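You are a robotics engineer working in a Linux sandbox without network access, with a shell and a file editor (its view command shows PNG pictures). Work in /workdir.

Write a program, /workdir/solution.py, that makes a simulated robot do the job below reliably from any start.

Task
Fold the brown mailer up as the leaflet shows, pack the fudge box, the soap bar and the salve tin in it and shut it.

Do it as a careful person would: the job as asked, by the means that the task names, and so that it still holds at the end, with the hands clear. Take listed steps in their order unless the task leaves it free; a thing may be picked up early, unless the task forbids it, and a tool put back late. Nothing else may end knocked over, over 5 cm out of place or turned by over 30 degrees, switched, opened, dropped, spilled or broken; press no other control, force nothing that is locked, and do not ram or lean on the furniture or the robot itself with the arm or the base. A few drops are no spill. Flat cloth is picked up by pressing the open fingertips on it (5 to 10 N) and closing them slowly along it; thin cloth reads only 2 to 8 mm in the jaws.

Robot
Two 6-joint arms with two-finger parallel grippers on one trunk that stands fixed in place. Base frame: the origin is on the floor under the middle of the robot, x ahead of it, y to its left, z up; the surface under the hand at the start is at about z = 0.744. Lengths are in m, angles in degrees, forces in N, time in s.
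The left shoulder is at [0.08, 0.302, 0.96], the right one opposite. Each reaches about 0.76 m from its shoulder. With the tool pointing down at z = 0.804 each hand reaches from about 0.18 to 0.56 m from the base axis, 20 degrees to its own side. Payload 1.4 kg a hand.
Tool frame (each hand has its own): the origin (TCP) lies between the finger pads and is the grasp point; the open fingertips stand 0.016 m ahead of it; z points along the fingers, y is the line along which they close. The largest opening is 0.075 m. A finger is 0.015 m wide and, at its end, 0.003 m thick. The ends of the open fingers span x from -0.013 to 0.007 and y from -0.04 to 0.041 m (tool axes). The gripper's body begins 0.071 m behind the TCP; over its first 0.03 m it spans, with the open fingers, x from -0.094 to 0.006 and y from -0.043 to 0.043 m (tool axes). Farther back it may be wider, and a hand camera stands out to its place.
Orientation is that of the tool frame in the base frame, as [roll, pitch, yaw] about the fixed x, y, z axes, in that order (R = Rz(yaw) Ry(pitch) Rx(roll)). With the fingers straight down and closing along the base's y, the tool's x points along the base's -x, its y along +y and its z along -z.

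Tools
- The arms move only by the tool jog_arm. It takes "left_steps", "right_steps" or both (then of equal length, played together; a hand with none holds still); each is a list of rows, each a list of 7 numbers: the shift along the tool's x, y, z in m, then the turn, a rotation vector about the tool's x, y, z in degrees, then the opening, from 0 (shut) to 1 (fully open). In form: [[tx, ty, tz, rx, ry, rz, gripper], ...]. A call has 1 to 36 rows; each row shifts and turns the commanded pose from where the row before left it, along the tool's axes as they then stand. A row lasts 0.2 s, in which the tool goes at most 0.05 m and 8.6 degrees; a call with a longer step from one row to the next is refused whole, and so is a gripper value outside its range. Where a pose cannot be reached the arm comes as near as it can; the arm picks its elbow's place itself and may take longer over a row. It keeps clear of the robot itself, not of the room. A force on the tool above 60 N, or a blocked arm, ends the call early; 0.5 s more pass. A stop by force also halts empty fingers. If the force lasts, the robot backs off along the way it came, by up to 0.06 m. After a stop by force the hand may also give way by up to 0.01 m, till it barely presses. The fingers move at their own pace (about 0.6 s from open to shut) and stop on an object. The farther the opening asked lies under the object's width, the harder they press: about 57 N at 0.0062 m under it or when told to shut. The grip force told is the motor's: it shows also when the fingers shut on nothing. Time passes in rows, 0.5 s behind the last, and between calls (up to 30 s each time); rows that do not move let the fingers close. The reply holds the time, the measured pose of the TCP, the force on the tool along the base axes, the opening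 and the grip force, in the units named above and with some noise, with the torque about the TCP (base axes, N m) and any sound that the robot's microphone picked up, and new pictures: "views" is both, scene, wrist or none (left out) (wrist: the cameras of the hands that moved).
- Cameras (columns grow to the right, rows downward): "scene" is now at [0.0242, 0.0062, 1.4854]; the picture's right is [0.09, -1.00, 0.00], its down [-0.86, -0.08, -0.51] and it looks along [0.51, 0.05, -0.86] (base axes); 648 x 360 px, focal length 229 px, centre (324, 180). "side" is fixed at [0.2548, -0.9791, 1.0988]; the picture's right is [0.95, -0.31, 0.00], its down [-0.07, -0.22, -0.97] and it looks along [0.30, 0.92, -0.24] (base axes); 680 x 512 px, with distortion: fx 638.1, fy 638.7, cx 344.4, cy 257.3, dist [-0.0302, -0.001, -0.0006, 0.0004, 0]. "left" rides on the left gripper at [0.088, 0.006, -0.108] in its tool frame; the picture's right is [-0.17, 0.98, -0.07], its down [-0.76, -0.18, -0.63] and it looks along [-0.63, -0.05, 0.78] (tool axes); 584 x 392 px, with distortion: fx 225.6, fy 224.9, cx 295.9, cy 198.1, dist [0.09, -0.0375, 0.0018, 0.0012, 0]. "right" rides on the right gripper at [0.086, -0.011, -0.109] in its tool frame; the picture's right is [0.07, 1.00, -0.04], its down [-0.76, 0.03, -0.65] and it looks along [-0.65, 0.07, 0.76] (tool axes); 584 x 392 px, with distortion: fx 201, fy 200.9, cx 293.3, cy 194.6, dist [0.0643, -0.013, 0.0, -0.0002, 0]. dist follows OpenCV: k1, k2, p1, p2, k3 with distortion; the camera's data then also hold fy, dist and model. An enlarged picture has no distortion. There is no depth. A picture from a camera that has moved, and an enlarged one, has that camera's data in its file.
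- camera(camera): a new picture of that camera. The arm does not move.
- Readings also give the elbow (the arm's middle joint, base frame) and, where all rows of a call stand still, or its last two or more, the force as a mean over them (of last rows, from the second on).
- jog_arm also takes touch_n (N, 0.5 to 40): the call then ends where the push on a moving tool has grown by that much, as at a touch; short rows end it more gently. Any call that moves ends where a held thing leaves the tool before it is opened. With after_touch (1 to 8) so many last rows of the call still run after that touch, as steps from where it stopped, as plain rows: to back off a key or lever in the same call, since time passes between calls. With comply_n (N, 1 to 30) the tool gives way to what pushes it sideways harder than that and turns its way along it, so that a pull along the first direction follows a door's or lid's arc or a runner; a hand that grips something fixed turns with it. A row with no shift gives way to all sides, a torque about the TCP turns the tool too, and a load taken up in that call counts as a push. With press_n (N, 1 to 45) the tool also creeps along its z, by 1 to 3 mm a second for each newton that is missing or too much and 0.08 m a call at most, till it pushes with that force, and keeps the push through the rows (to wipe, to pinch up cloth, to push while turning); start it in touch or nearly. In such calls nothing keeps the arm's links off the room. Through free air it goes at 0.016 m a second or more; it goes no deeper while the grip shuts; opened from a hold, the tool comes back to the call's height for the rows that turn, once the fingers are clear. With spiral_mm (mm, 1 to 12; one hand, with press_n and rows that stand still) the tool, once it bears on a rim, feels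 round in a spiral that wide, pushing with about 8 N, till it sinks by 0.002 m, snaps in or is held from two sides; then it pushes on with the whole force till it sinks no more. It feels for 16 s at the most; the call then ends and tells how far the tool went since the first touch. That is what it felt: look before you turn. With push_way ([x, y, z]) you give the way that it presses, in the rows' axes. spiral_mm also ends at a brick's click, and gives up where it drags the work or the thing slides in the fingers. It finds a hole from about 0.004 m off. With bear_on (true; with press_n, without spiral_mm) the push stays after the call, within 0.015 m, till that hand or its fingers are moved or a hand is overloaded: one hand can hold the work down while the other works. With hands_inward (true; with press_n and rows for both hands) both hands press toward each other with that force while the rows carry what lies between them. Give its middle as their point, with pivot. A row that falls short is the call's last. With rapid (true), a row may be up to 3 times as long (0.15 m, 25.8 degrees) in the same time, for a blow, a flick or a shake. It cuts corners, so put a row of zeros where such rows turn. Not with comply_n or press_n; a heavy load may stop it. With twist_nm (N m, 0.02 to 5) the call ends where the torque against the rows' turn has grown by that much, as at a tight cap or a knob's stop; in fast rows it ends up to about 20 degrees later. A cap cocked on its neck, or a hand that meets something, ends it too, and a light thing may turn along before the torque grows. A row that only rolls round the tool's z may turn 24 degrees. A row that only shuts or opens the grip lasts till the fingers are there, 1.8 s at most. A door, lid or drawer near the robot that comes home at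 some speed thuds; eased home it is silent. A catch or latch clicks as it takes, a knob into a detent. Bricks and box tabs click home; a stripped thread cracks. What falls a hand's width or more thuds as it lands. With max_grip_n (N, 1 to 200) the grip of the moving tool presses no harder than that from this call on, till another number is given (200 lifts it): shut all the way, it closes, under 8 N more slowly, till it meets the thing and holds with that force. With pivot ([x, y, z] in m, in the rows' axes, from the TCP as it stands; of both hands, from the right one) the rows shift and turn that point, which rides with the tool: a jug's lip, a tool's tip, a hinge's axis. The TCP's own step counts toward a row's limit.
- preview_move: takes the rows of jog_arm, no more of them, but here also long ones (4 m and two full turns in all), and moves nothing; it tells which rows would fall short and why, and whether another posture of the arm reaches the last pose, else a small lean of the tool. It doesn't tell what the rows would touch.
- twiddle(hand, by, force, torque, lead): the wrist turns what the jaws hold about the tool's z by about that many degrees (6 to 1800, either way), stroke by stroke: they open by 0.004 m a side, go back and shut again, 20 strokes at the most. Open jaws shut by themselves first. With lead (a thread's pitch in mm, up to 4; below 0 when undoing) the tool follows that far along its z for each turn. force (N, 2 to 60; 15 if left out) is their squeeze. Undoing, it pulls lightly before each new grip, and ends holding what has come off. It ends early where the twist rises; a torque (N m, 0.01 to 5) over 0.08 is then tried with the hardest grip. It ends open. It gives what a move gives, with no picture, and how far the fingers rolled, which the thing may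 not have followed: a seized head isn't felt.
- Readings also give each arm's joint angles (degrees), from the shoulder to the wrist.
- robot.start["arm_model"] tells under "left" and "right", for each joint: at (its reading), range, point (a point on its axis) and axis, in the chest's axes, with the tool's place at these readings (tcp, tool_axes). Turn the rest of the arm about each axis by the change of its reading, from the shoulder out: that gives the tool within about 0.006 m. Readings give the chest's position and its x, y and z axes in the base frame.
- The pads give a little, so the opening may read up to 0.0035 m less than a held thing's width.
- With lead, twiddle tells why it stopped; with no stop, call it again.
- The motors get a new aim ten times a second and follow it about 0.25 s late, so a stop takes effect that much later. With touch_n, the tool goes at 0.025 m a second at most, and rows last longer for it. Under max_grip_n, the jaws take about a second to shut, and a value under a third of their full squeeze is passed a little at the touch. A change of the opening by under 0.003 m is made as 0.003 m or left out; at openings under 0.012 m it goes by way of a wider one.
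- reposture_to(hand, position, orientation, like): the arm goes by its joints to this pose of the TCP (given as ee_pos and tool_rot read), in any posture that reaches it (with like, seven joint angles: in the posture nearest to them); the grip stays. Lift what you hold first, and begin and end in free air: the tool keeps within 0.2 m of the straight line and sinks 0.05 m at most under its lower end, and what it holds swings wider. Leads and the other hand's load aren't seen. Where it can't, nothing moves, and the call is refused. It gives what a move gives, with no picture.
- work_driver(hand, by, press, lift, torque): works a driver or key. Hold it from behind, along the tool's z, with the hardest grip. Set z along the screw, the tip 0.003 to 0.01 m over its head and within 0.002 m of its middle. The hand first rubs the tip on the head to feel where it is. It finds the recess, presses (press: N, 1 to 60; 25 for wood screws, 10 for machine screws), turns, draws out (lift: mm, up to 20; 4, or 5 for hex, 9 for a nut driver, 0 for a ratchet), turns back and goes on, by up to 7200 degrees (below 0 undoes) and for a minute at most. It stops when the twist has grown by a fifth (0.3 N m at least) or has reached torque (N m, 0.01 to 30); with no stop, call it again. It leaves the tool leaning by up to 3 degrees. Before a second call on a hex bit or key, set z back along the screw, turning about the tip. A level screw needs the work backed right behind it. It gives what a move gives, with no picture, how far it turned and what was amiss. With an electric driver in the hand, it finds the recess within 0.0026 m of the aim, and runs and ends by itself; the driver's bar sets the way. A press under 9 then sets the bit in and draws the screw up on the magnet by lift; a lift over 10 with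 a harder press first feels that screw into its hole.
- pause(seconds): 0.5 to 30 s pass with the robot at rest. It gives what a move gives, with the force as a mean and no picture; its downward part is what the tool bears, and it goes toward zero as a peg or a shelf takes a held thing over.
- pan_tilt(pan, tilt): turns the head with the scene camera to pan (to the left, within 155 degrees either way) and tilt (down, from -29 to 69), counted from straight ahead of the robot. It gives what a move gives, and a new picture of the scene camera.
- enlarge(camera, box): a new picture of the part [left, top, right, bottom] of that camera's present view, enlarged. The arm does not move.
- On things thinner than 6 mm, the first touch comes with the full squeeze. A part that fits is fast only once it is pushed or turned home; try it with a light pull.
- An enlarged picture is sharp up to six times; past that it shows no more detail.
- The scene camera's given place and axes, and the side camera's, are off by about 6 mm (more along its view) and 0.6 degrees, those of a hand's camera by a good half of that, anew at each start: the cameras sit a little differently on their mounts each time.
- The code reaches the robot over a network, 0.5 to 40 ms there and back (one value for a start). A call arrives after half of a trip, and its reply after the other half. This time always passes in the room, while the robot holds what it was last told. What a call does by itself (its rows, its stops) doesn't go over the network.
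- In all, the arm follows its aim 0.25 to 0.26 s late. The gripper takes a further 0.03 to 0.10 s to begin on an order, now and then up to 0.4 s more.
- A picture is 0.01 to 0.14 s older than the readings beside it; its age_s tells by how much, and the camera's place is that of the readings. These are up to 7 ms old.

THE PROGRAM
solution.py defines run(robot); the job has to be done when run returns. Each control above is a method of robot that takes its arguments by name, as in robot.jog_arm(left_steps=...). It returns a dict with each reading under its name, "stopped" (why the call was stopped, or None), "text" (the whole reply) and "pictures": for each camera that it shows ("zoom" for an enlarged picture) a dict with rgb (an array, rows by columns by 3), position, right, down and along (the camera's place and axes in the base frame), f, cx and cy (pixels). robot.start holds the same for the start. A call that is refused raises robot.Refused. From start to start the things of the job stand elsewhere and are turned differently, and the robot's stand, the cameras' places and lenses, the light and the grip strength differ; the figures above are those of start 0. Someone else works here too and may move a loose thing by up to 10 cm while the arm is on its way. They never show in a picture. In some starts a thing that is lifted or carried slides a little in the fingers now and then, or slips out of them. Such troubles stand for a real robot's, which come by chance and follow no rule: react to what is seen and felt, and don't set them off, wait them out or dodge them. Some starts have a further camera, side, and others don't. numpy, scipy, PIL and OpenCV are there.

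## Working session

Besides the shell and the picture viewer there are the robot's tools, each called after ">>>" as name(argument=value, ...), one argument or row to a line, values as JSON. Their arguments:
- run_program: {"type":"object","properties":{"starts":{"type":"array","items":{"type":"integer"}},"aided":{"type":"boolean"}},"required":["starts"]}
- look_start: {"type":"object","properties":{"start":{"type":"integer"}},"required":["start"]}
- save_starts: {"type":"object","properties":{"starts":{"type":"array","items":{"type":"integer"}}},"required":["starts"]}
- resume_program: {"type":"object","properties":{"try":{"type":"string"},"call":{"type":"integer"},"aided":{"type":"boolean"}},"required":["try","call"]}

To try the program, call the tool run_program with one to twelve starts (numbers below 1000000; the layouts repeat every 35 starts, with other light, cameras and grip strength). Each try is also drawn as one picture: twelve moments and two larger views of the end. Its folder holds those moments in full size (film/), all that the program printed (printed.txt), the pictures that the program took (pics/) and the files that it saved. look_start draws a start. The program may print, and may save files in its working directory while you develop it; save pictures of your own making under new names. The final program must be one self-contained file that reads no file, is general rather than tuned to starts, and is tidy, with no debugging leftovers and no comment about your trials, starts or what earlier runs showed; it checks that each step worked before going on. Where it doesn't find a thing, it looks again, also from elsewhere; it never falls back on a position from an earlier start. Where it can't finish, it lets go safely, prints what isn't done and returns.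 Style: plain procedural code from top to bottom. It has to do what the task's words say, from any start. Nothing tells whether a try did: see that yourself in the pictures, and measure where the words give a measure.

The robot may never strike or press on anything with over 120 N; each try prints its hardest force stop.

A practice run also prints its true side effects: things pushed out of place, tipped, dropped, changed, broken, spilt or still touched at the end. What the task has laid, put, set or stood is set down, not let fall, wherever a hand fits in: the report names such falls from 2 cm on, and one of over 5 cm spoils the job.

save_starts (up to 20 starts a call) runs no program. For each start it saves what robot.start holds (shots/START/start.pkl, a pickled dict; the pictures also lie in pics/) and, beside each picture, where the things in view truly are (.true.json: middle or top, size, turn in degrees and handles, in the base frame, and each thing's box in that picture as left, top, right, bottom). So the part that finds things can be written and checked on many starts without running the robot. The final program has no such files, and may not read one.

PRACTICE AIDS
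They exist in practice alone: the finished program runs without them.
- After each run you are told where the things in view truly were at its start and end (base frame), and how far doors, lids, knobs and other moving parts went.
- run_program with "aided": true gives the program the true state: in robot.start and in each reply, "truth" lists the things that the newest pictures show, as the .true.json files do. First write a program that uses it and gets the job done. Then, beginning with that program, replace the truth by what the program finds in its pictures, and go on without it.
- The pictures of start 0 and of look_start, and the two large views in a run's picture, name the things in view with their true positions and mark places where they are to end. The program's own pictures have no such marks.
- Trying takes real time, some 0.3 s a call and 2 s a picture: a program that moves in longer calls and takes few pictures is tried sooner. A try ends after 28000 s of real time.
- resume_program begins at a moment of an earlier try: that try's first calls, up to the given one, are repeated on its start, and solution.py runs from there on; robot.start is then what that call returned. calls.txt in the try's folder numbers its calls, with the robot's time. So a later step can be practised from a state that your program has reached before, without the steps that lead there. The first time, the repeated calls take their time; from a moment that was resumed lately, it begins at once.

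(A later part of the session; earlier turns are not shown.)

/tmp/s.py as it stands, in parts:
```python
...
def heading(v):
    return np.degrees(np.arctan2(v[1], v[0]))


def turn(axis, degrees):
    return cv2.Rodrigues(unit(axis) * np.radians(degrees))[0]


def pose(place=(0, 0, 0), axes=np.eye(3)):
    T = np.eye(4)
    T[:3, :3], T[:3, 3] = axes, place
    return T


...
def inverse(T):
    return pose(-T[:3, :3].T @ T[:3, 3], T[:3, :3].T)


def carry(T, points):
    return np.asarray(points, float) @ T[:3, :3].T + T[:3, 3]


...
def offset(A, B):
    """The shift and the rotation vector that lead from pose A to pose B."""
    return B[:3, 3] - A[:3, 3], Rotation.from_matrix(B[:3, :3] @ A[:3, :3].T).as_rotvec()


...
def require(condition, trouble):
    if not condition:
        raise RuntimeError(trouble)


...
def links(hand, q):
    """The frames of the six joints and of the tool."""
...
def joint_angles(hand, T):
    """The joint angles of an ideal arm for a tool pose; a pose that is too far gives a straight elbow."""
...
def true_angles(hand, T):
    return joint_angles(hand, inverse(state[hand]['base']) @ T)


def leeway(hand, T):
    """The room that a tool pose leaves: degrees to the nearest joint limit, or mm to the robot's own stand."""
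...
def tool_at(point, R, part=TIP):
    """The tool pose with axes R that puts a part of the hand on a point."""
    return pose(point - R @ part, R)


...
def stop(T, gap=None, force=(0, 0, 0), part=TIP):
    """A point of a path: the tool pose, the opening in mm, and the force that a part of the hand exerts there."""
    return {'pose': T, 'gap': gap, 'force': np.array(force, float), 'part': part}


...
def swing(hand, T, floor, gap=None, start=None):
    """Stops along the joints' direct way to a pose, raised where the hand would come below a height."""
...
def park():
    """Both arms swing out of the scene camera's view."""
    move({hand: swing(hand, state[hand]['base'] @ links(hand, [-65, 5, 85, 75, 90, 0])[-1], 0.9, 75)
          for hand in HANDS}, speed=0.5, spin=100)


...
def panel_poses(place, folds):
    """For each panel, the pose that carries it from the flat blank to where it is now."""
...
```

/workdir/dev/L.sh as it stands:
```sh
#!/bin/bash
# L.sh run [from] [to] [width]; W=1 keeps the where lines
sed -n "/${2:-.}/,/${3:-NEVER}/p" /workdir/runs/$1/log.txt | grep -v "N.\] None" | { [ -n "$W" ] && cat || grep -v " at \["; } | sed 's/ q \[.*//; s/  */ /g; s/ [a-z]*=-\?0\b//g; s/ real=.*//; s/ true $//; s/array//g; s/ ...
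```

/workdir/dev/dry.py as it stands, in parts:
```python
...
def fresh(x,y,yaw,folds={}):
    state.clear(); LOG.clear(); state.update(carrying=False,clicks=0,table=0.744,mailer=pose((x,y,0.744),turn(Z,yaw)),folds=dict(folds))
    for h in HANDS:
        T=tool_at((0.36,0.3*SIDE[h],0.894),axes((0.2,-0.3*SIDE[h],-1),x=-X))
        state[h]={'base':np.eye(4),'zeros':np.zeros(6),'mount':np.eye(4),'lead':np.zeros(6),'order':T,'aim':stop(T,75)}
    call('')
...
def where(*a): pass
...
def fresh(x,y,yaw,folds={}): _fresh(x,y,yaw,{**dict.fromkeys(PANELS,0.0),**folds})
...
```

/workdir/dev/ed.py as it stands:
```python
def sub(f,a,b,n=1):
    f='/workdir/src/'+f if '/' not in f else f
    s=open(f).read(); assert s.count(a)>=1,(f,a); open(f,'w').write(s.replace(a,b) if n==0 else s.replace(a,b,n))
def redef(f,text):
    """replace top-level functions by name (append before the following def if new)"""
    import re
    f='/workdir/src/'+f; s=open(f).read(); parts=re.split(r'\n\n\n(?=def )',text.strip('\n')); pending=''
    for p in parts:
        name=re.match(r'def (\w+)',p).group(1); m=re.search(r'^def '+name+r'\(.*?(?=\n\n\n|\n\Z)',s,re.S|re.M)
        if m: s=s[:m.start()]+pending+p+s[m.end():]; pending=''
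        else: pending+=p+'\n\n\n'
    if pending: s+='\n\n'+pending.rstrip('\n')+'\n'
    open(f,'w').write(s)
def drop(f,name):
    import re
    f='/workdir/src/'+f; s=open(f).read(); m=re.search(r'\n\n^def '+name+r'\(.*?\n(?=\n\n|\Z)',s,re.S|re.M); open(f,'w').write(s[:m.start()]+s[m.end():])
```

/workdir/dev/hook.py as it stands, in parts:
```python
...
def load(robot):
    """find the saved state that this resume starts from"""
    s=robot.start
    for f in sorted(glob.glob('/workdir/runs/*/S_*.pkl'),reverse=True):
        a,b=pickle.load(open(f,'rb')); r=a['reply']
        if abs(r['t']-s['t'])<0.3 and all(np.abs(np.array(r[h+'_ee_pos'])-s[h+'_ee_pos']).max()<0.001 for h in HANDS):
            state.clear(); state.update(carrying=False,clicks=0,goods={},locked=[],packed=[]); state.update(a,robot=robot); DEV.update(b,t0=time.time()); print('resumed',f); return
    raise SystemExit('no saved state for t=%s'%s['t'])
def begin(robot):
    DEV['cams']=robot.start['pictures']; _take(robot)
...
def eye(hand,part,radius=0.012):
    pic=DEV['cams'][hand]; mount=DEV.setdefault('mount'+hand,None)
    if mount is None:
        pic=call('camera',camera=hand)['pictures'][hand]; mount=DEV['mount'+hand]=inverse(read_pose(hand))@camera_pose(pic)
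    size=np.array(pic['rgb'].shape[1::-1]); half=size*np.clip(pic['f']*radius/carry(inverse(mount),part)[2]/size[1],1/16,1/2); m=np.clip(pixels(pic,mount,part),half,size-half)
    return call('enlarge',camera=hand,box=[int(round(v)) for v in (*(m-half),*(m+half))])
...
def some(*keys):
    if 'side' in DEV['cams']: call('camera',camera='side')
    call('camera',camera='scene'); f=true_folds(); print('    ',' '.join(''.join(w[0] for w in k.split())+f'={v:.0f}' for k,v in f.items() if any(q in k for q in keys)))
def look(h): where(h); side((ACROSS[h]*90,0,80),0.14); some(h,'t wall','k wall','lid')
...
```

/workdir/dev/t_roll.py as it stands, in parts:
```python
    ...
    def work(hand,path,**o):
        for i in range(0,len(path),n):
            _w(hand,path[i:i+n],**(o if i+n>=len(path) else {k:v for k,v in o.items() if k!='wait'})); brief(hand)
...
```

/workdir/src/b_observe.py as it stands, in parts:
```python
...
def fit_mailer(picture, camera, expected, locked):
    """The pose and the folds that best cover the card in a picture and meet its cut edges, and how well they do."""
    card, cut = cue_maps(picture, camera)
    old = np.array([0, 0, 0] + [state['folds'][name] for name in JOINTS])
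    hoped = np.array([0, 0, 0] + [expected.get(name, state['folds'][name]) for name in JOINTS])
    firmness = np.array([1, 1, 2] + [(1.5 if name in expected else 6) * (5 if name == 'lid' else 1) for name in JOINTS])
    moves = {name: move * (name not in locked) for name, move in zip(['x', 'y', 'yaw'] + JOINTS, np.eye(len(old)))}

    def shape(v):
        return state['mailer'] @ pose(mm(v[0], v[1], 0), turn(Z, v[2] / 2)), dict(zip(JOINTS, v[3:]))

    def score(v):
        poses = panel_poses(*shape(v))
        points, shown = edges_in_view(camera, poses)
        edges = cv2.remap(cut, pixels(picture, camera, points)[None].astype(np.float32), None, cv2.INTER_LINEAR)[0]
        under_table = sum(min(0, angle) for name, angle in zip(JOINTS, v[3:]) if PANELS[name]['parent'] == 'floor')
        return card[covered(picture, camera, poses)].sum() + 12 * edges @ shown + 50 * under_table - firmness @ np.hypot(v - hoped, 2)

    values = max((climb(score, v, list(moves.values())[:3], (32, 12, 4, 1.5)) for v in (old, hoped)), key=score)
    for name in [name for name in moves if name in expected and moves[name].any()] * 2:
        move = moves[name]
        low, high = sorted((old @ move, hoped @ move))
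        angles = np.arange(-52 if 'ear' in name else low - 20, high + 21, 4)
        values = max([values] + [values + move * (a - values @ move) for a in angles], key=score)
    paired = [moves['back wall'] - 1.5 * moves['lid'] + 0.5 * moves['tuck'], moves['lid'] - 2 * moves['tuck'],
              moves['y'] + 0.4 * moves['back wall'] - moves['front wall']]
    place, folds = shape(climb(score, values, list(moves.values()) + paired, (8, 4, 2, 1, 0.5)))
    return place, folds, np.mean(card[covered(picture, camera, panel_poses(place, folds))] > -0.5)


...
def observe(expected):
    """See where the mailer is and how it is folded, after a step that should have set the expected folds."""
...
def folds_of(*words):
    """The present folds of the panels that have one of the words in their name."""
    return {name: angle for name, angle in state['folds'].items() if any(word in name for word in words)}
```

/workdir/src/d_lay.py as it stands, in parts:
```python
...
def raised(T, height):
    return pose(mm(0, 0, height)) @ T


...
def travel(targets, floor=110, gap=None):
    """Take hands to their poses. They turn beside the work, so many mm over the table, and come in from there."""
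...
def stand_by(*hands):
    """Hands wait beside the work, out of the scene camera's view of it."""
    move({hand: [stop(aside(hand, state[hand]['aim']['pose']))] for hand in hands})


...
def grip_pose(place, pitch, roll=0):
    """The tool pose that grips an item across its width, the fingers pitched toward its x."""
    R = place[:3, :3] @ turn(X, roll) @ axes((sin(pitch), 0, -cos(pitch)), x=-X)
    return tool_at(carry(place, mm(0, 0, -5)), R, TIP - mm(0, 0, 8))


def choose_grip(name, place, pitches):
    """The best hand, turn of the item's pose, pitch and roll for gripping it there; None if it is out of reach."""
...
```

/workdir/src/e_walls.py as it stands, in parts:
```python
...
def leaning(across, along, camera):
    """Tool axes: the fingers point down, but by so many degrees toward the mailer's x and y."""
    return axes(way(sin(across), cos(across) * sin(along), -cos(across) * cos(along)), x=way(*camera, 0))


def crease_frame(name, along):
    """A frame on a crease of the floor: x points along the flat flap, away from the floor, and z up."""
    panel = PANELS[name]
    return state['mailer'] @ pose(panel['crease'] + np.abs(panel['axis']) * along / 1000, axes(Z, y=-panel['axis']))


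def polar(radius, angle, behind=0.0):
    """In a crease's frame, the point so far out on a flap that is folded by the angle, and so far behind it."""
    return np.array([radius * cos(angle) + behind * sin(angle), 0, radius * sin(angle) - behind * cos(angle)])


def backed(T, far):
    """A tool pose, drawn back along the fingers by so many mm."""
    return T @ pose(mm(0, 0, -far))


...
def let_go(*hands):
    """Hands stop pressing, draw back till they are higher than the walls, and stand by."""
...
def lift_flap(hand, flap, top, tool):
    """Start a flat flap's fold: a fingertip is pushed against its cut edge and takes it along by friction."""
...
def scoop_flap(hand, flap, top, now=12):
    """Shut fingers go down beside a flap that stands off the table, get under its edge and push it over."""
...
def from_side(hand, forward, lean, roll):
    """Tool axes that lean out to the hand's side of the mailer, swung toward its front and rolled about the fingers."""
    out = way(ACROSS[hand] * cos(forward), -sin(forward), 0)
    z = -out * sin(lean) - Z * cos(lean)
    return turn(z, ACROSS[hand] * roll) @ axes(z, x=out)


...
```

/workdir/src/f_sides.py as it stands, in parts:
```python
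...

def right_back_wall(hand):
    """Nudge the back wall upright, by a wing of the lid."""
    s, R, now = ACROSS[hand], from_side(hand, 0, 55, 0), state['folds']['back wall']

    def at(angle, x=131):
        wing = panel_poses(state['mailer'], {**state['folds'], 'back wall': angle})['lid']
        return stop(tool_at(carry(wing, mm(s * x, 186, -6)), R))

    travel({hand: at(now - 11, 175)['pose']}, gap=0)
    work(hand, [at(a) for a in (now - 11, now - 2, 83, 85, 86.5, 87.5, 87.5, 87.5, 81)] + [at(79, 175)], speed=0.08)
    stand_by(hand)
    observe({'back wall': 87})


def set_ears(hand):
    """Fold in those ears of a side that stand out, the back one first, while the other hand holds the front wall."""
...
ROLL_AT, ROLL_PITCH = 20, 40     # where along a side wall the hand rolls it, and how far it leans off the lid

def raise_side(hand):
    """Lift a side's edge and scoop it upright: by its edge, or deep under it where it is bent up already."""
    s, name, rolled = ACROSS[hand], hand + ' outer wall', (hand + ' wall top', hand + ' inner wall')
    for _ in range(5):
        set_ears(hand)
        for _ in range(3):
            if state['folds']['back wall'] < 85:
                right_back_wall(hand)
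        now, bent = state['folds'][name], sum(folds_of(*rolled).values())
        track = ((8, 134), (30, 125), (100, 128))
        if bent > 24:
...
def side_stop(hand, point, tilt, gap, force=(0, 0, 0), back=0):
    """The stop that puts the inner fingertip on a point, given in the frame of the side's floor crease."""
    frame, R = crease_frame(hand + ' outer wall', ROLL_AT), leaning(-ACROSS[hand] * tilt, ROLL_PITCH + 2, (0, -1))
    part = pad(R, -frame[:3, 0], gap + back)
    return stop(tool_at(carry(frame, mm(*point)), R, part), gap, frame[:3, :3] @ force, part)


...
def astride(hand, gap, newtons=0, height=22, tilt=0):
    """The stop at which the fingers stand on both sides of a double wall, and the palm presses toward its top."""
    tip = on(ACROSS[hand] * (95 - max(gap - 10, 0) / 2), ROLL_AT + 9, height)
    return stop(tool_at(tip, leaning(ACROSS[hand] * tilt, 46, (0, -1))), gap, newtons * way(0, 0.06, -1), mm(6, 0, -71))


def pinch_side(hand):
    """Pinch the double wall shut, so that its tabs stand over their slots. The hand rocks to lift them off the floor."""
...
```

>>> resume_program(
  try="142_start101",
  call=293,
  aided=true,
)

```text
start 101: the program ran to its end; ended at 446 s after 39 calls; force stops 0; side effects: farm box front is still touched; farm box left back ear is still touched; farm box left inner is still touched; picture: runs/146_start101/film.png
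truly, at the start (base frame, m): brown mailer middle [0.453, 0.089, 0.735], turned -79.0 degrees; fudge box middle [0.478, 0.408, 0.743], turned -63.0 degrees; brown mailer inside top [0.457, 0.089, 0.736], turned -79.0 degrees; soap bar middle [0.345, -0.313, 0.743], turned -117.0 degrees; salve tin middle [0.723, 0.325, 0.743], turned 106.0 degrees; brown mailer right front ear middle [0.387, -0.047, 0.735], turned to -0.0 degrees (shut 90.0, open 0.0); brown mailer left front ear middle [0.342, 0.191, 0.735], turned to -0.0 degrees (shut 90.0, open 0.0); brown mailer front wall middle [0.363, 0.071, 0.735], turned to 0.0 degrees (shut 90.0, open 0.0); brown mailer left wall top middle [0.421, 0.253, 0.735], turned to 0.0 degrees (shut 90.0, open 0.0); brown mailer left outer wall middle [0.428, 0.217, 0.735], turned to -0.0 degrees (shut 90.0, open 0.0); brown mailer left inner wall middle [0.415, 0.287, 0.735], turned to 0.0 degrees (shut 90.0, open 0.0); brown mailer right outer wall middle [0.478, -0.04, 0.735], turned to -0.0 degrees (shut 90.0, open 0.0); brown mailer right wall top middle [0.485, -0.075, 0.735], turned to 0.0 degrees (shut 90.0, open 0.0); brown mailer left back ear middle [0.519, 0.225, 0.735], turned to 0.0 degrees (shut 90.0, open 0.0); brown mailer right inner wall middle [0.491, -0.11, 0.735], turned to 0.0 degrees (shut 90.0, open 0.0); brown mailer back wall middle [0.543, 0.106, 0.735], turned to -0.0 degrees (shut 90.0, open 0.0)
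truly, at the end (base frame, m): brown mailer middle [0.412, 0.001, 0.735], turned -92.0 degrees; fudge box middle [0.472, 0.451, 0.743], turned -63.0 degrees; brown mailer inside top [0.416, 0.001, 0.736], turned -92.0 degrees; soap bar middle [0.345, -0.313, 0.743], turned -117.0 degrees; salve tin middle [0.723, 0.325, 0.743], turned 106.0 degrees; brown mailer left inner wall middle [0.416, 0.145, 0.763], turned to 126.9 degrees (shut 90.0, open 0.0); brown mailer right front ear middle [0.376, -0.092, 0.766], turned to 92.6 degrees (shut 90.0, open 0.0); brown mailer left back ear middle [0.45, 0.105, 0.766], turned to 66.4 degrees (shut 90.0, open 0.0); brown mailer left front ear middle [0.382, 0.102, 0.766], turned to 79.0 degrees (shut 90.0, open 0.0); brown mailer left outer wall middle [0.416, 0.132, 0.738], turned to 5.9 degrees (shut 90.0, open 0.0); brown mailer left wall top middle [0.417, 0.167, 0.743], turned to 10.3 degrees (shut 90.0, open 0.0); brown mailer front wall middle [0.353, 0.003, 0.767], turned to 89.6 degrees (shut 90.0, open 0.0); brown mailer left lid wing middle [0.474, 0.11, 0.858], turned to 0.2 degrees (shut 90.0, open 0.0); brown mailer right back ear middle [0.442, -0.096, 0.766], turned to 88.1 degrees (shut 90.0, open 0.0); brown mailer right outer wall middle [0.408, -0.13, 0.735], turned to 0.2 degrees (shut 90.0, open 0.0); brown mailer right wall top middle [0.407, -0.166, 0.735], turned to 0.7 degrees (shut 90.0, open 0.0)
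truly, parts that move: brown mailer right front ear turns from 90 (shut) to 0 (open) degrees: -0 at the start, -0 to 92.6 on the way, 92.6 at the end; brown mailer left front ear turns from 90 (shut) to 0 (open) degrees: -0 at the start, -0 to 94.8 on the way, 79 at the end; brown mailer front wall turns from 90 (shut) to 0 (open) degrees: 0 at the start, 0 to 89.9 on the way, 89.6 at the end; brown mailer left wall top turns from 90 (shut) to 0 (open) degrees: 0 at the start, 0 to 16.5 on the way, 10.3 at the end; brown mailer left outer wall turns from 90 (shut) to 0 (open) degrees: -0 at the start, -0 to 86.9 on the way, 5.9 at the end; brown mailer left inner wall turns from 90 (shut) to 0 (open) degrees: 0 at the start, 0 to 129.7 on the way, 126.9 at the end; brown mailer right outer wall turns from 90 (shut) to 0 (open) degrees: -0 at the start, -0 to 0.2 on the way, 0.2 at the end; brown mailer right wall top turns from 90 (shut) to 0 (open) degrees: 0 at the start, 0 to 0.7 on the way, 0.7 at the end
296 24,86 lag 6,-7 g0 43 16 77 | 299 -24,98 lag 16,-9 g0 79 11 61 | 302 -32,93 lag 19,-7 g0 82 11 65 | 305 -37,90 lag 21,-8 g19 70 14 84 | 308 -35,81 lag 16,-3 g37 51 15 105 | 311 -36,79 lag 15,-5 g46 42 15 107 | 314 -24,66 lag 0,3 g46 27 14 113 | 317 -16,52 lag -8,12 g46 18 12 122 | 320 -10,45 lag -14,14 g42 18 12 124 | 323 -6,45 lag -17,10 g34 22 12 127 | 326 1,43 lag -21,8 g29 22 11 130 | 329 11,41 lag -27,8 g25 13 10 127 | 332 17,40 lag -29,7 g20 6 10 127 |
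```

```bash
cd /workdir; cat dev/o2.py; nproc
```

```text
import glob,pickle,cv2,numpy as np,sys,time,os
os.environ['OMP_NUM_THREADS']='1'; cv2.setNumThreads(1)
for f in sorted(glob.glob('/workdir/src/*.py')): exec(compile(open(f).read(),f,'exec'))
from multiprocessing import Pool
ab=lambda k:''.join(w[0] for w in k.split())
def draw(d,place,folds,col,im):
    P=panel_poses(place,folds)
    for n,p in PANELS.items(): cv2.polylines(im,[((pixels(d['pic'],d['cam'],carry(P[n],p['outline']))*2+0.5)*16).astype(np.int32)],True,col,1,cv2.LINE_AA,4)
def one(f):
    d=pickle.load(open(f,'rb')); state.clear(); state.update(pickle.load(open(sorted(glob.glob(os.path.dirname(f)+'/S_*'))[0],'rb'))[0]); state.update(d['state']); state['mailer']=d['prior'][0]; state['folds']={**dict.fromkeys(PANELS,0.),**d['prior'][1]}
    P=float(os.environ.get('P',0)); rg=np.random.default_rng(len(f)+int(f.split('V_')[1][:3])); a=rg.uniform(0,360); state['mailer']=state['mailer']@pose(mm(P*cos(a),P*sin(a),0),turn(Z,rg.uniform(-1,1)*P/5))
    t=time.time(); r=fit_mailer(d['pic'],d['cam'],d['expected'],state.get('locked',[])); place,folds=r[:2]; t=time.time()-t
    D=inverse(d['mailer'])@place; e={'x':D[0,3]*1000,'y':D[1,3]*1000,'yaw':heading(D[:,0]),**{n:folds[n]-d['folds'][n] for n in JOINTS if n in d['seen']}}
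    im=d['pic']['rgb'].copy(); m=arm_mask(d['pic'],d['cam']); im[m]=im[m]*0.7+(0,0,70); im=cv2.resize(im,None,fx=2,fy=2); draw(d,d['mailer'],d['folds'],(0,255,0),im); draw(d,place,folds,(255,0,0),im)
    cv2.putText(im,f[5:],(130,20),0,0.6,(255,255,0)); cv2.imwrite('/tmp/o_'+f[5:].replace('/','_')[:-4]+'.png',im[:,120:-120,::-1])
    lim=lambda n:{'x':1.5,'y':1.5,'yaw':0.6,'back wall':2,'front wall':3,'lid':2.5,'tuck':4}.get(n,6)
    bad=' '.join(f"{ab(n) if n in PANELS else n}{v:+.1f}"+(f"({d['folds'][n]:.0f})" if n in PANELS else '') for n,v in e.items() if abs(v)>lim(n)*float(os.environ.get('L',1)))
    return f,t,e,bad,r[2:]
if __name__=='__main__':
    fs=sorted(sum([glob.glob('runs/%s.pkl'%a) for a in sys.argv[1:]],[]))
    R=Pool(2).map(one,fs,1)
    for f,t,e,bad,x in R:
        if bad and not os.environ.get('Q'): print(f[5:-4].replace('_start','.').replace('/V_',' ')[:26],bad,*np.round(x,2))
    print('time',np.mean([r[1] for r in R]), np.round(np.percentile([r[4] for r in R],(0,5,50,100)),2) if R[0][4] else '')
    print(' '.join(f"{ab(n) if n in PANELS else n} {np.median(v):+.1f}±{np.percentile(np.abs(v),90):.1f}" for n in ['x','y','yaw']+JOINTS if (v:=[r[2][n] for r in R if n in r[2]])))
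2
```

```bash
cd /workdir && python3 - <<'E'
exec(open('dev/ed.py').read())
redef('f_sides.py','''
def rolling_point(fold):
    """In the frame of an upright side's floor crease, where the fingertip is that has folded its inner wall so far."""
    return polar(65, 90) + polar(6.9, np.interp(fold, (30, 130), (102, 170))) + polar(20, 90 + fold, 1.5)


def raise_side(hand):
    """Bend a side up by its edge, then reach deep under it and hold it upright. Returns the inner wall's fold."""
    s, name, rolled = ACROSS[hand], hand + ' outer wall', (hand + ' wall top', hand + ' inner wall')
    side = {'name': name, 'tool': lambda a: leaning(-s * np.interp(a, (25, 60, 100), (41, 30, 20)),
                                                    np.interp(a, (25, 60), (25, ROLL_PITCH)), (0, -1))}
    for _ in range(7):
        now, bent = state['folds'][name], sum(folds_of(*rolled).values())
        if 2 * now + bent > 70 or bent > 35:
            fold, low, place = np.clip(bent + 10, 28, 150), max(now - 10, 3), state['mailer']
            x, _, z = rolling_point(fold)
            side.update(frame=crease_frame(name, ROLL_AT), depth=0,
                        reach=lambda a: np.interp(a, (low, low + 6), (150, np.hypot(x, z))))
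            travel({hand: tool_at(on(s * 265, ROLL_AT, 90), side['tool'](low))}, floor=70, gap=0)
            scoop_flap(hand, side, heading((x, z)) + 3, low + 15)
            observe({name: 88, **dict.fromkeys(rolled, fold / 2)})
            if state['folds'][name] > 65:
                state['mailer'] = place
                return fold
        else:
            if 2 * now + bent < 24:
                set_ears(hand)
                right_back_wall(hand)
                lift_flap(hand, {'frame': crease_frame(rolled[0], -31), 'reach': lambda a: 72.7, 'moment': 0.17}, 32,
                          lambda a: leaning(-s * np.clip(a, 6, 25), np.interp(a, (3, 31), (4, 15)), (0, -1)))
            else:
                travel({hand: tool_at(on(s * 265, ROLL_AT, 70), side['tool'](0))}, floor=70)
            some(hand)
            side.update(frame=crease_frame(name, ROLL_AT), depth=16, reach=lambda a: np.interp(a, (8, 30), (134, 125)))
            scoop_flap(hand, side, 90, now + 12)
        let_go(hand)
        observe({name: 42, **dict.fromkeys(rolled, 6)})
    require(False, f'the {name} does not come up')


def roll_side(hand, start):
    """One finger rolls the inner wall over the ears, close to its crease, while the other keeps the outer wall up."""
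    path = []
    for fold in np.arange(160, start - 1, -6)[::-1]:
        point, pull = rolling_point(fold), np.interp(fold, (30, 70, 125, 160), (0, 0.2, 0.3, 0))
        path.append(side_stop(hand, point, np.interp(fold, (30, 120), (20, 0)),
                              np.interp(fold, (40, 70, 105, 130), (0, 46, 46, 6 - point[0])),
                              np.interp(fold, (20, 45, 120), (3, 6.5, 5)) * polar(pull, 90 + fold, -1),
                              np.interp(fold, (70, 110), (5, 0))))
    work(hand, path, wait=0.2)
    look(hand)
    require(np.linalg.norm(lag(hand)) < 0.022, f'the {hand} inner wall did not go over the ears')


def pry_side(hand, newtons):
    """The stops at which the hand pinches a double wall under its palm, and rocks it so that the inner wall sinks."""
    return [astride(hand, 0, share * newtons, 17, tilt) for share, tilt in ((1, 0), (1, 0), (1, 0), (0, 0), (0, 0), (1, 10))]


def latch_side(hand):
    """The palm presses on the wall while the fingers hold it loosely, then pinch and pry it, till both tabs click."""
    before = state['clicks']
    work(hand, [astride(hand, 24, 1, 44), astride(hand, 27, 2, 32)])
    for loose, newtons in ((10, 26), (9.4, 29), (10.6, 32), (9.7, 32), (10.2, 32)):
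        if state['clicks'] >= before + 2 or not pinch_side(hand):
            break
        work(hand, [astride(hand, loose, tilt=1)] * 4 + [astride(hand, loose, 4, 17, 1)])
        for path in ([astride(hand, loose, newtons, 17, 1)], pry_side(hand, newtons),
                     [dict(astride(hand, 0, newtons, 17, 5), gap=18)]):
            if state['clicks'] < before + 2:
                work(hand, path, wait=0.8)
                look(hand)
        work(hand, [astride(hand, 16, 3, 17)])
    if state['clicks'] > before:
        work(hand, pry_side(hand, 26), wait=1.6)
        work(hand, [astride(hand, 16, 3, 17, 5), astride(hand, 16, 3, 17)])
    free = astride(hand, 26, 0, 26)
    work(hand, [free, free, stop(raised(backed(free['pose'], 40), 45))], max_grip_n=200)
    require(state['clicks'] > before, f'the tabs of the {hand} wall did not click home')
''')
sub('f_sides.py','''        raise_side(hand)
        roll_side(hand)
''','''        roll_side(hand, raise_side(hand))
''')
redef('f_sides.py','''
def right_back_wall(hand):
    """Nudge the back wall upright, by a wing of the lid."""
    def at(angle, x=131):
        wing = panel_poses(state['mailer'], {**state['folds'], 'back wall': angle})['lid']
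        return stop(tool_at(carry(wing, mm(ACROSS[hand] * x, 186, -6)), from_side(hand, 0, 55, 0)))

    for _ in range(3):
        now = state['folds']['back wall']
        if now < 85:
            travel({hand: at(now - 11, 175)['pose']}, gap=0)
            work(hand, [at(a) for a in (now - 11, now - 2, 83, 85, 86.5, 87.5, 87.5, 87.5, 81)] + [at(79, 175)], speed=0.08)
            stand_by(hand)
            observe({'back wall': 87})
''')
sub('b_observe.py','''    for name in [name for name in moves if name in expected and moves[name].any()] * 2:
''','''    sides = [(moves[hand + ' outer wall'], moves[hand + ' inner wall']) for hand in HANDS if hand + ' outer wall' in expected]
    for outer, inner in sides:
        values = max([values] + [values + outer * (a - values @ outer) + inner * (b - values @ inner)
                                 for a in range(0, 91, 10) for b in range(0, 141, 20)], key=score)
    for name in [name for name in moves if name in expected and moves[name].any()] * 2:
''')
sub('b_observe.py',"moves['y'] + 0.4 * moves['back wall'] - moves['front wall']]","moves['y'] + 0.4 * moves['back wall'] - moves['front wall']] + [outer - 2 * inner for outer, inner in sides]")
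E
grep -n "^def " src/f_sides.py | tr '\n' ' '; L=1.5 python3 dev/o2.py '142_start101/V_*_run' '123*/V_*_run' '141*/V_*raise_side' | tail -32; dev/L.sh 142_start161 "SAVED box" NEVER 260 | tail -8
```

```text
3:def slide(hand, goal): 13:def hold_front(hand): 24:def release(hand): 33:def right_back_wall(hand): 48:def set_ears(hand): 64:def fold_ears(): 78:def rolling_point(fold): 83:def raise_side(hand): 117:def side_stop(hand, point, tilt, gap, force=(0, 0, 0), back=0): 124:def roll_side(hand, start): 138:def astride(hand, gap, newtons=0, height=22, tilt=0): 144:def pinch_side(hand): 157:def pry_side(hand, newtons): 162:def latch_side(hand): 184:def fold_sides(): 123.94 324_run yaw-88.8 1.0
123.94 415_run yaw-89.0 1.0
123.95 388_run yaw-89.8 1.0
123.95 493_run yaw-90.6 1.0
141.78 314_raise_side rfe+39.1(49) 1.0
141.78 357_raise_side rfe+42.1(49) 1.0
141.78 362_raise_side riw+10.2(2) 1.0
141.78 387_raise_side riw+11.1(2) 1.0
141.78 397_raise_side rwt-11.6(29) 1.0
141.78 402_raise_side rwt-9.6(29) riw+12.5(2) 1.0
141.78 412_raise_side rwt-10.9(29) 1.0
141.78 417_raise_side riw+12.5(2) 1.0
141.78 444_raise_side rwt-9.2(29) 1.0
141.78 449_raise_side riw+12.9(2) 1.0
141.78 459_raise_side rwt-9.5(30) 1.0
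141.78 464_raise_side riw+12.4(2) 1.0
141.78 474_raise_side rwt-12.7(30) riw+15.8(2) 1.0
141.78 479_raise_side riw+13.8(2) 1.0
141.78 489_raise_side rwt-10.9(30) riw+13.3(2) 1.0
141.78 494_raise_side riw+11.3(2) 1.0
141.78 521_raise_side rwt-13.1(30) riw+14.8(2) 1.0
141.78 526_raise_side rwt-13.6(30) riw+14.8(2) 1.0
141.78 536_raise_side rwt-12.3(30) 1.0
141.78 541_raise_side rwt-9.8(30) riw+11.8(2) 1.0
141.78 551_raise_side rwt-9.5(30) riw+12.3(2) 1.0
141.78 556_raise_side rwt-9.5(30) riw+10.8(2) 1.0
141.78 566_raise_side rwt-11.8(31) riw+13.8(2) 1.0
141.78 571_raise_side rwt-10.3(31) riw+11.8(2) 1.0
142.101 381_run yaw-94.3 1.0
142.101 421_run yaw-85.8 1.0
time 0.9752137125754843 [0.97 1.   1.   1.  ]
x -0.5±1.7 y -0.2±1.5 yaw -0.4±91.8 fw -0.9±1.4 bw +0.2±0.4 l -0.7±0.8 t +2.8±3.0 lfe +0.5±0.5 low +0.4±0.4 lwt +0.3±0.3 liw +0.4±0.5 lw +1.7±4.2 rfe -0.1±3.2 rbe +0.3±1.4 row -1.2±2.1 rwt -10.1±12.8 riw +12.5±14.8 rw +1.4±2.3
407 NOTE ['stopped in row 3 (left hand): the held thing left the tool; the commanded pose is now the measured one'] stopped in row 3 (left hand): the held thing left the tool; the commanded pose is now the measured one
409 t=586 pick fudge box None
look_inside 411 t=586 moved 0,0,0.0 | err -0.8,1.1,1.2 true lwt=81 liw=98
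 goods [('fudge', [-447, -205, 9], -168, 0), ('soap', [-498, -63, 10], 120, 0), ('salve', [332, -105, 9], -60, 0)]
 seen {}
423 t=588 see fudge box ('fudge box', ([212., 449.]), 101, ([85., 39.]), 12.3)
424 NOTE ["left hand out of reach, approached as far as the arm can: row 8 (row 8: the arm would meet the robot's body; short by 0.003 m and 1.0 degrees)"] None
FAILED packed 425 t=592 KeyError('left') ['pack_goods:89', 'put_in:44', 'g:86', 'pick_up:84']
```

```bash
cd /workdir && dev/L.sh 142_start161 "SAVED box" NEVER 200 | head -8 | tail -5; dev/L.sh 142_start161 "SAVED cal" "SAVED clear" 200; sed -n 398,410p runs/142_start161/calls.txt | tr '\n' ' '; cat > /tmp/a.py <<'E'
exec(open('/workdir/dev/dry.py').read())
import pickle
state.update(pickle.load(open('/workdir/runs/142_start161/S_box.pkl','rb'))[0])
it=state['goods']['fudge box']; c=choose_grip('fudge box',it['pose'],PACKING_PITCH); print(c)
T=grip_pose(it['pose']@pose(axes=turn(Z,c[1])),c[2],c[3])
for up in (0,55): print(leeway('left',raised(T,up)),true_angles('left',raised(T,up)))
state['left']['aim']=stop(state['left']['base'] @ links('left', [-65, 5, 85, 75, 90, 0])[-1],75)
for s in swing('left',raised(T,55),state['table']+0.055):
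    q=true_angles('left',s['pose'])-state['left']['zeros']; F=links('left',q)[-1]
    print(np.round(q),round(leeway('left',s['pose'])),carry(F,mm((0,0,0),(88,0,-108),(-44,0,-166))).round(3).tolist())
E
python3 /tmp/a.py
```

```text
402 t=576 see fudge box ('fudge box', ([215., 455.]), 102, ([87., 41.]), 2.4)
403 NOTE ["left hand out of reach, approached as far as the arm can: row 1 (row 1: the arm would meet the robot's body; short by 0.013 m and 1.0 degrees)"] None
407 NOTE ['stopped in row 3 (left hand): the held thing left the tool; the commanded pose is now the measured one'] stopped in row 3 (left hand): the held thing left the tool; the commanded pose is no
409 t=586 pick fudge box None
look_inside 411 t=586 moved 0,0,0.0 | err -0.8,1.1,1.2 true lwt=81 liw=98
SAVED cal at call 37 t=77
45 t=78 see fudge box ('fudge box', ([214., 450.]), 101, ([85., 40.]), 6.9)
48 t=79 see soap bar ('soap bar', ([354., 495.]), 29, ([65., 42.]), 1.0)
51 t=80 see salve tin ('salve tin', ([ 287., -228.]), 8, ([49., 49.]), 0.2)
52 t=84 see salve tin ('salve tin', ([ 290., -229.]), -1, ([50., 50.]), 0.2)
57 t=90 pick salve tin ('right', 48.3)
60 t=95 set True [ 298. -335.]
63 t=98 see salve tin ('salve tin', ([ 295., -327.]), 42, ([49., 49.]), 0.2)
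SAVED clear at call 64 t=99
398 573.8 s enlarge 399 573.9 s enlarge 400 574.1 s enlarge 401 574.1 s enlarge 402 576.5 s jog_arm 403 577.9 s jog_arm 404 578.6 s reposture_to 405 580.1 s jog_arm 406 581.4 s jog_arm 407 583.2 s jog_arm 408 583.9 s reposture_to 409 586.5 s jog_arm 410 586.5 s camera ('left', 0, 35, 10)
14.93432693394125 [-27.531  12.075 152.448  14.548 126.437  70.129]
15.33378908874144 [-27.463  -1.382 147.785  32.718 126.438  70.213]
[-59.   4.  95.  65.  94.  11.] 23 [[0.218, 0.569, 1.001], [0.181, 0.461, 1.08], [0.22, 0.564, 1.173]]
[-52.   3. 106.  58. 100.  22.] 30 [[0.232, 0.546, 0.96], [0.211, 0.433, 1.038], [0.243, 0.539, 1.131]]
[-46.   2. 116.  51. 106.  34.] 37 [[0.239, 0.52, 0.92], [0.233, 0.402, 0.994], [0.258, 0.507, 1.09]]
[-40.   1. 127.  44. 113.  46.] 44 [[0.237, 0.494, 0.882], [0.246, 0.371, 0.947], [0.263, 0.47, 1.05]]
[-34.  -1. 137.  37. 119.  57.] 35 [[0.227, 0.468, 0.848], [0.247, 0.341, 0.902], [0.258, 0.432, 1.013]]
[-27.  -2. 148.  30. 125.  69.] 15 [[0.21, 0.446, 0.82], [0.239, 0.316, 0.859], [0.242, 0.395, 0.98]]
```

```bash
cd /workdir && cat > solution.py <<'E'
exec(open('/workdir/dev/hook.py').read())
def run(robot):
    begin(robot); park(); rg=np.random.default_rng(0); out=[]
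    while len(out)<700:
        hand=HANDS[len(out)%2]; s=SIDE[hand]
        place=pose((rg.uniform(0.14,0.3),s*rg.uniform(0.12,0.56),0.764+rg.choice([0,0.055])),turn(Z,rg.uniform(0,360)))
        T=grip_pose(place,rg.uniform(-30,45),rg.uniform(-10,10))
        q=joint_angles(hand,T)
        if min((q-LOWEST).min(),(HIGHEST-q).min())<3 or leeway(hand,T)<-25: continue
        P=state[hand]['order']; rows=[]
        for st in swing(hand,T,0.8):
            a,b=offset(np.eye(4),inverse(P)@st['pose']); P=st['pose']; rows.append([float(v) for v in (*a,*np.degrees(b),1)])
        try: r=robot.preview_move(**{hand+'_steps':rows})['text']
        except robot.Refused as e: r='REF '+str(e)
        out.append((hand,T,len(rows),r))
    pickle.dump(out,open('P.pkl','wb'))
E
```

```text
(no output)
```

>>> run_program(
  starts=[161],
  aided=true,
)

```text
start 161: the program ran to its end; ended at 12 s after 703 calls; force stops 0; side effects: none; picture: runs/147_start161/film.png
truly, at the start (base frame, m): brown mailer middle [0.35, 0.004, 0.747], turned -20.0 degrees; fudge box middle [0.211, 0.454, 0.755], turned 101.0 degrees; brown mailer inside top [0.352, 0.008, 0.748], turned -20.0 degrees; soap bar middle [0.352, 0.498, 0.756], turned 28.0 degrees; salve tin middle [0.279, -0.23, 0.755], turned -153.0 degrees; brown mailer left outer wall middle [0.228, 0.05, 0.747], turned to -0.0 degrees (shut 90.0, open 0.0); brown mailer left front ear middle [0.205, -0.038, 0.747], turned to -0.0 degrees (shut 90.0, open 0.0); brown mailer left wall top middle [0.194, 0.063, 0.747], turned to -0.0 degrees (shut 90.0, open 0.0); brown mailer front wall middle [0.319, -0.081, 0.747], turned to 0.0 degrees (shut 90.0, open 0.0); brown mailer left inner wall middle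 [0.161, 0.075, 0.747], turned to -0.0 degrees (shut 90.0, open 0.0); brown mailer left back ear middle [0.268, 0.131, 0.747], turned to 0.0 degrees (shut 90.0, open 0.0); brown mailer back wall middle [0.382, 0.09, 0.747], turned to -0.0 degrees (shut 90.0, open 0.0); brown mailer left lid wing middle [0.31, 0.214, 0.747], turned to 0.0 degrees (shut 90.0, open 0.0); brown mailer right front ear middle [0.433, -0.122, 0.747], turned to -0.0 degrees (shut 90.0, open 0.0); brown mailer right outer wall middle [0.473, -0.041, 0.747], turned to -0.0 degrees (shut 90.0, open 0.0); brown mailer tuck flap middle [0.444, 0.255, 0.747], turned to -0.0 degrees (shut 90.0, open 0.0)
truly, at the end (base frame, m): brown mailer middle [0.35, 0.004, 0.747], turned -20.0 degrees; fudge box middle [0.211, 0.454, 0.755], turned 101.0 degrees; brown mailer inside top [0.352, 0.008, 0.748], turned -20.0 degrees; soap bar middle [0.352, 0.498, 0.756], turned 28.0 degrees; salve tin middle [0.279, -0.23, 0.755], turned -153.0 degrees
truly, parts that move: brown mailer left outer wall turns from 90 (shut) to 0 (open) degrees: -0 at the start, -0 to -0 on the way, -0 at the end; brown mailer left front ear turns from 90 (shut) to 0 (open) degrees: -0 at the start, -0 to -0 on the way, -0 at the end; brown mailer left wall top turns from 90 (shut) to 0 (open) degrees: -0 at the start, -0 to -0 on the way, -0 at the end; brown mailer front wall turns from 90 (shut) to 0 (open) degrees: 0 at the start, 0 to 0 on the way, 0 at the end; brown mailer left inner wall turns from 90 (shut) to 0 (open) degrees: -0 at the start, -0 to -0 on the way, -0 at the end; brown mailer left back ear turns from 90 (shut) to 0 (open) degrees: 0 at the start, 0 to 0 on the way, 0 at the end; brown mailer back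 wall turns from 90 (shut) to 0 (open) degrees: -0 at the start, -0 to -0 on the way, -0 at the end; brown mailer left lid wing turns from 90 (shut) to 0 (open) degrees: 0 at the start, 0 to 0 on the way, 0 at the end
```

```bash
cd /workdir && cat > dev/body.py <<'E'
exec(open('/workdir/dev/dry.py').read())
import pickle,collections
fresh(0.4,0,0); D=pickle.load(open('/workdir/runs/147_start161/P.pkl','rb'))
print(collections.Counter(re.sub(r'[\d.]+','N',r)[:150] for *_,r in D).most_common(4))
bad=[d for d in D if 'body' in d[3]]; print(len(bad),bad[0][2],bad[0][3][:600])
E
python3 dev/body.py
```

```text
[('every row is in reach', 541), ("right hand would fall short: row N (row N: the arm would meet the robot's body; short by N m and N degrees; no clear posture reaches the last pose fro", 84), ("left hand would fall short: row N (row N: the arm would meet the robot's body; short by N m and N degrees; no clear posture reaches the last pose from", 68), ("right hand would fall short: row N, N (row N: the arm would meet the robot's body; short by N m and N degrees; no clear posture reaches the last pose ", 4)]
159 7 left hand would fall short: row 7 (row 7: the arm would meet the robot's body; short by 0.068 m and 8.0 degrees; no clear posture reaches the last pose from here)
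```

```bash
cd /workdir && cat > dev/body.py <<'E'
exec(open('/workdir/dev/dry.py').read())
import pickle,collections
fresh(0.4,0,0); D=pickle.load(open('/workdir/runs/147_start161/P.pkl','rb'))
B=np.array(['body' in d[3] for d in D]); L=np.array([leeway(d[0],d[1]) for d in D])
print('bad&lee>5',(B&(L>5)).sum(),'ok&lee<5',(~B&(L<5)).sum(),'of ok',(~B).sum())
for d,b,l in zip(D,B,L):
    if b and l>5:
        P=carry(d[1],mm((88,0,-108),(-44,0,-75),(-44,0,-166)))*(1,SIDE[d[0]],1)*1000
        print(round(l),np.round(joint_angles(d[0],d[1])).astype(int),P.astype(int).tolist(),re.findall(r'short by ([\d.]+)',d[3])[-1])
E
python3 dev/body.py | head -40
```

```text
bad&lee>5 38 ok&lee<5 121 of ok 541
16 [ 61  25 122  45 112 -69] [[302, 146, 956], [227, 68, 872], [206, 38, 955]] 0.012
8 [ 20  -7 154  38 102 -84] [[246, 382, 946], [214, 265, 885], [215, 244, 974]] 0.009
20 [ 29   6 155  12  80 -89] [[293, 307, 857], [229, 187, 847], [227, 206, 936]] 0.016
12 [ 21   0 151  39 106 -71] [[230, 378, 952], [219, 264, 879], [224, 235, 965]] 0.008
6 [ 35   5 141  37  56 -78] [[261, 248, 860], [212, 129, 904], [245, 169, 979]] 0.013
24 [-39  17 149  17  74  92] [[316, 323, 894], [235, 409, 827], [224, 432, 915]] 0.015
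11 [-29  17 147  29  88  44] [[193, 267, 888], [224, 388, 832], [240, 400, 921]] 0.041
21 [ -8   0 149  40  77  62] [[195, 191, 950], [232, 303, 882], [243, 325, 969]] 0.006
8 [   6    8  157   21   57 -100] [[245, 356, 804], [214, 232, 850], [228, 281, 926]] 0.024
15 [  1  -6 149  46  80 -86] [[215, 417, 911], [221, 282, 901], [236, 298, 989]] 0.008
9 [-11  10 157  19  54 -84] [[192, 396, 799], [233, 277, 849], [230, 331, 922]] 0.013
16 [ 22  -7 149  37  76 -56] [[199, 342, 907], [225, 209, 903], [232, 230, 991]] 0.006
21 [-30   8 154  16  89  51] [[206, 265, 874], [228, 395, 842], [224, 395, 933]] 0.014
9 [-20  14 161   9  67  88] [[254, 217, 901], [216, 318, 818], [209, 353, 902]] 0.038
20 [-37  17 149  22  76  74] [[274, 290, 894], [226, 399, 828], [223, 423, 915]] 0.027
9 [-15   2 153  37  68  50] [[174, 210, 956], [221, 306, 872], [228, 344, 955]] 0.027
10 [ -28  -10  154   32   93 -108] [[191, 516, 935], [216, 389, 893], [212, 382, 984]] 0.016
23 [ 20   9 152  21  89 -95] [[294, 352, 872], [237, 232, 843], [241, 233, 933]] 0.006
10 [  3   2 165   6  96 -99] [[245, 426, 884], [224, 300, 836], [213, 292, 925]] 0.011
16 [  23   10  149   23   70 -102] [[308, 302, 835], [232, 190, 851], [248, 218, 936]] 0.017
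8 [ 18  13 145  47 107 -48] [[193, 373, 958], [221, 276, 866], [247, 240, 946]] 0.022
11 [ 54  35 125  43 101 -40] [[236, 213, 901], [217, 108, 817], [224, 70, 899]] 0.016
6 [ 24   4 157  16  71 -67] [[218, 333, 838], [212, 198, 850], [221, 227, 936]] 0.028
6 [  7   5 160   7 121  66] [[188, 210, 809], [250, 324, 850], [234, 279, 928]] 0.005
14 [ 39   7 142  43 101 -35] [[190, 303, 951], [220, 191, 881], [224, 165, 968]] 0.01
7 [ 29  -3 148  42  93 -78] [[254, 344, 936], [214, 221, 892], [222, 211, 982]] 0.005
11 [-20  10 152  30  70 -97] [[194, 458, 833], [226, 327, 850], [232, 362, 933]] 0.036
5 [  27   12  146   26   79 -113] [[342, 278, 853], [240, 189, 848], [253, 202, 937]] 0.006
7 [-18   1 160  10  99  53] [[189, 242, 853], [232, 371, 848], [224, 353, 937]] 0.011
10 [ 24 -11 152  42 103 107] [[199, 115, 906], [217, 250, 903], [212, 230, 992]] 0.009
10 [-10  25 146  24 113 -68] [[193, 460, 902], [238, 367, 814], [265, 336, 895]] 0.013
7 [  19    3  158   20   82 -101] [[281, 352, 861], [214, 235, 846], [219, 246, 936]] 0.037
17 [ -7  14 158  10 110 -84] [[201, 461, 899], [226, 351, 822], [233, 321, 908]] 0.025
12 [ -1  17 163  -3 118 -88] [[214, 446, 903], [225, 345, 813], [222, 303, 893]] 0.011
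8 [ 29   9 155  20  96 -86] [[272, 337, 883], [215, 223, 837], [216, 212, 927]] 0.027
9 [-50  28 138  33  72  29] [[195, 339, 901], [215, 444, 816], [212, 483, 898]] 0.053
20 [ 22  15 155  18 107 -88] [[273, 369, 895], [226, 262, 825], [227, 233, 911]] 0.013
9 [ 23  16 159  12 113 -64] [[208, 379, 901], [216, 272, 817], [211, 235, 900]] 0.023
```

```bash
cd /workdir && cat > dev/body.py <<'E'
exec(open('/workdir/dev/dry.py').read())
import pickle
from scipy.optimize import differential_evolution
fresh(0.4,0,0); D=pickle.load(open('/workdir/runs/147_start161/P.pkl','rb'))
B=np.array(['body' in d[3] for d in D]); T=np.array([d[1] for d in D]); K=np.array([links(d[0],joint_angles(d[0],d[1]))[3] for d in D])
def at(T,p): return 1000*(T[:,:3,:3]@(np.array(p)/1000)+T[:,:3,3])
def clear(v):
    d=lambda P:np.linalg.norm(np.maximum(P[:,::2]-(145,v[0]),0),axis=1)
    return np.array([d(at(T,(v[1],v[2],v[3])))-v[4],d(at(T,(v[1],-v[2],v[3])))-v[4],d(at(T,(88,0,-108)))-v[5],d(at(T,(0,v[8],0)))-v[6],d(at(T,(0,-v[8],0)))-v[6],d(at(T,(-44,0,-166)))-v[7]])
def loss(v): return np.logaddexp(0,np.clip(clear(v).min(0),-40,40)*np.where(B,1,-1)/2).sum()
r=differential_evolution(loss,[(880,1000),(-90,0),(20,110),(-130,-50),(10,70),(10,60),(0,40),(10,70),(0,45)],seed=1,maxiter=150); print(r.x.round(),r.fun)
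c=clear(r.x).min(0); print(np.sort(c[B])[-8:].round(),np.sort(c[~B])[:8].round(),np.bincount(clear(r.x).argmin(0)[B]))
E
python3 dev/body.py
```

```text
[880. -71.  79. -60.  10.  26.  16.  23.  45.] 282.0662430332533
[ 9.  9.  9. 11. 12. 12. 13. 17.] [-16. -16. -16. -16. -16. -16. -12. -11.] [51 31 24 22 31]
```

```bash
cd /workdir && cat > dev/body.py <<'E'
exec(open('/workdir/dev/dry.py').read())
import pickle
from scipy.optimize import differential_evolution
fresh(0.4,0,0); D=pickle.load(open('/workdir/runs/147_start161/P.pkl','rb'))
B=np.array(['body' in d[3] for d in D]); T=np.array([d[1] for d in D])
def at(T,p): return 1000*(T[:,:3,:3]@(np.array(p)/1000)+T[:,:3,3])
def clear(v):
    d=lambda P:np.linalg.norm(np.maximum(np.abs(P)-(v[9],v[10],v[0]),0),axis=1)
    return np.array([d(at(T,(v[1],v[2],v[3])))-v[4],d(at(T,(v[11],-v[2],v[3])))-v[4],d(at(T,(88,0,-108)))-v[5],d(at(T,(0,v[8],0)))-v[6],d(at(T,(0,-v[8],0)))-v[6],d(at(T,(-44,0,-166)))-v[7]])
def loss(v): return np.logaddexp(0,np.clip(clear(v).min(0),-40,40)*np.where(B,1,-1)/2).sum()
r=differential_evolution(loss,[(780,1000),(-110,20),(20,110),(-130,-30),(0,90),(0,80),(0,70),(10,100),(0,45),(100,170),(300,600),(-110,20)],seed=1,maxiter=250); print(r.x.round(),r.fun)
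c=clear(r.x).min(0); print(np.sort(c[B])[-8:].round(),np.sort(c[~B])[:8].round(),np.bincount(clear(r.x).argmin(0)[B]))
E
python3 dev/body.py
```

```text
[820. -64.  20. -44.  72.  41.  31.  82.  45. 143. 416. -37.] 46.011230068366274
[ 1.  1.  1.  1.  3.  5.  6. 13.] [-10.  -5.  -3.  -3.  -2.  -2.  -1.  -1.] [47 37 20 30 25]
```

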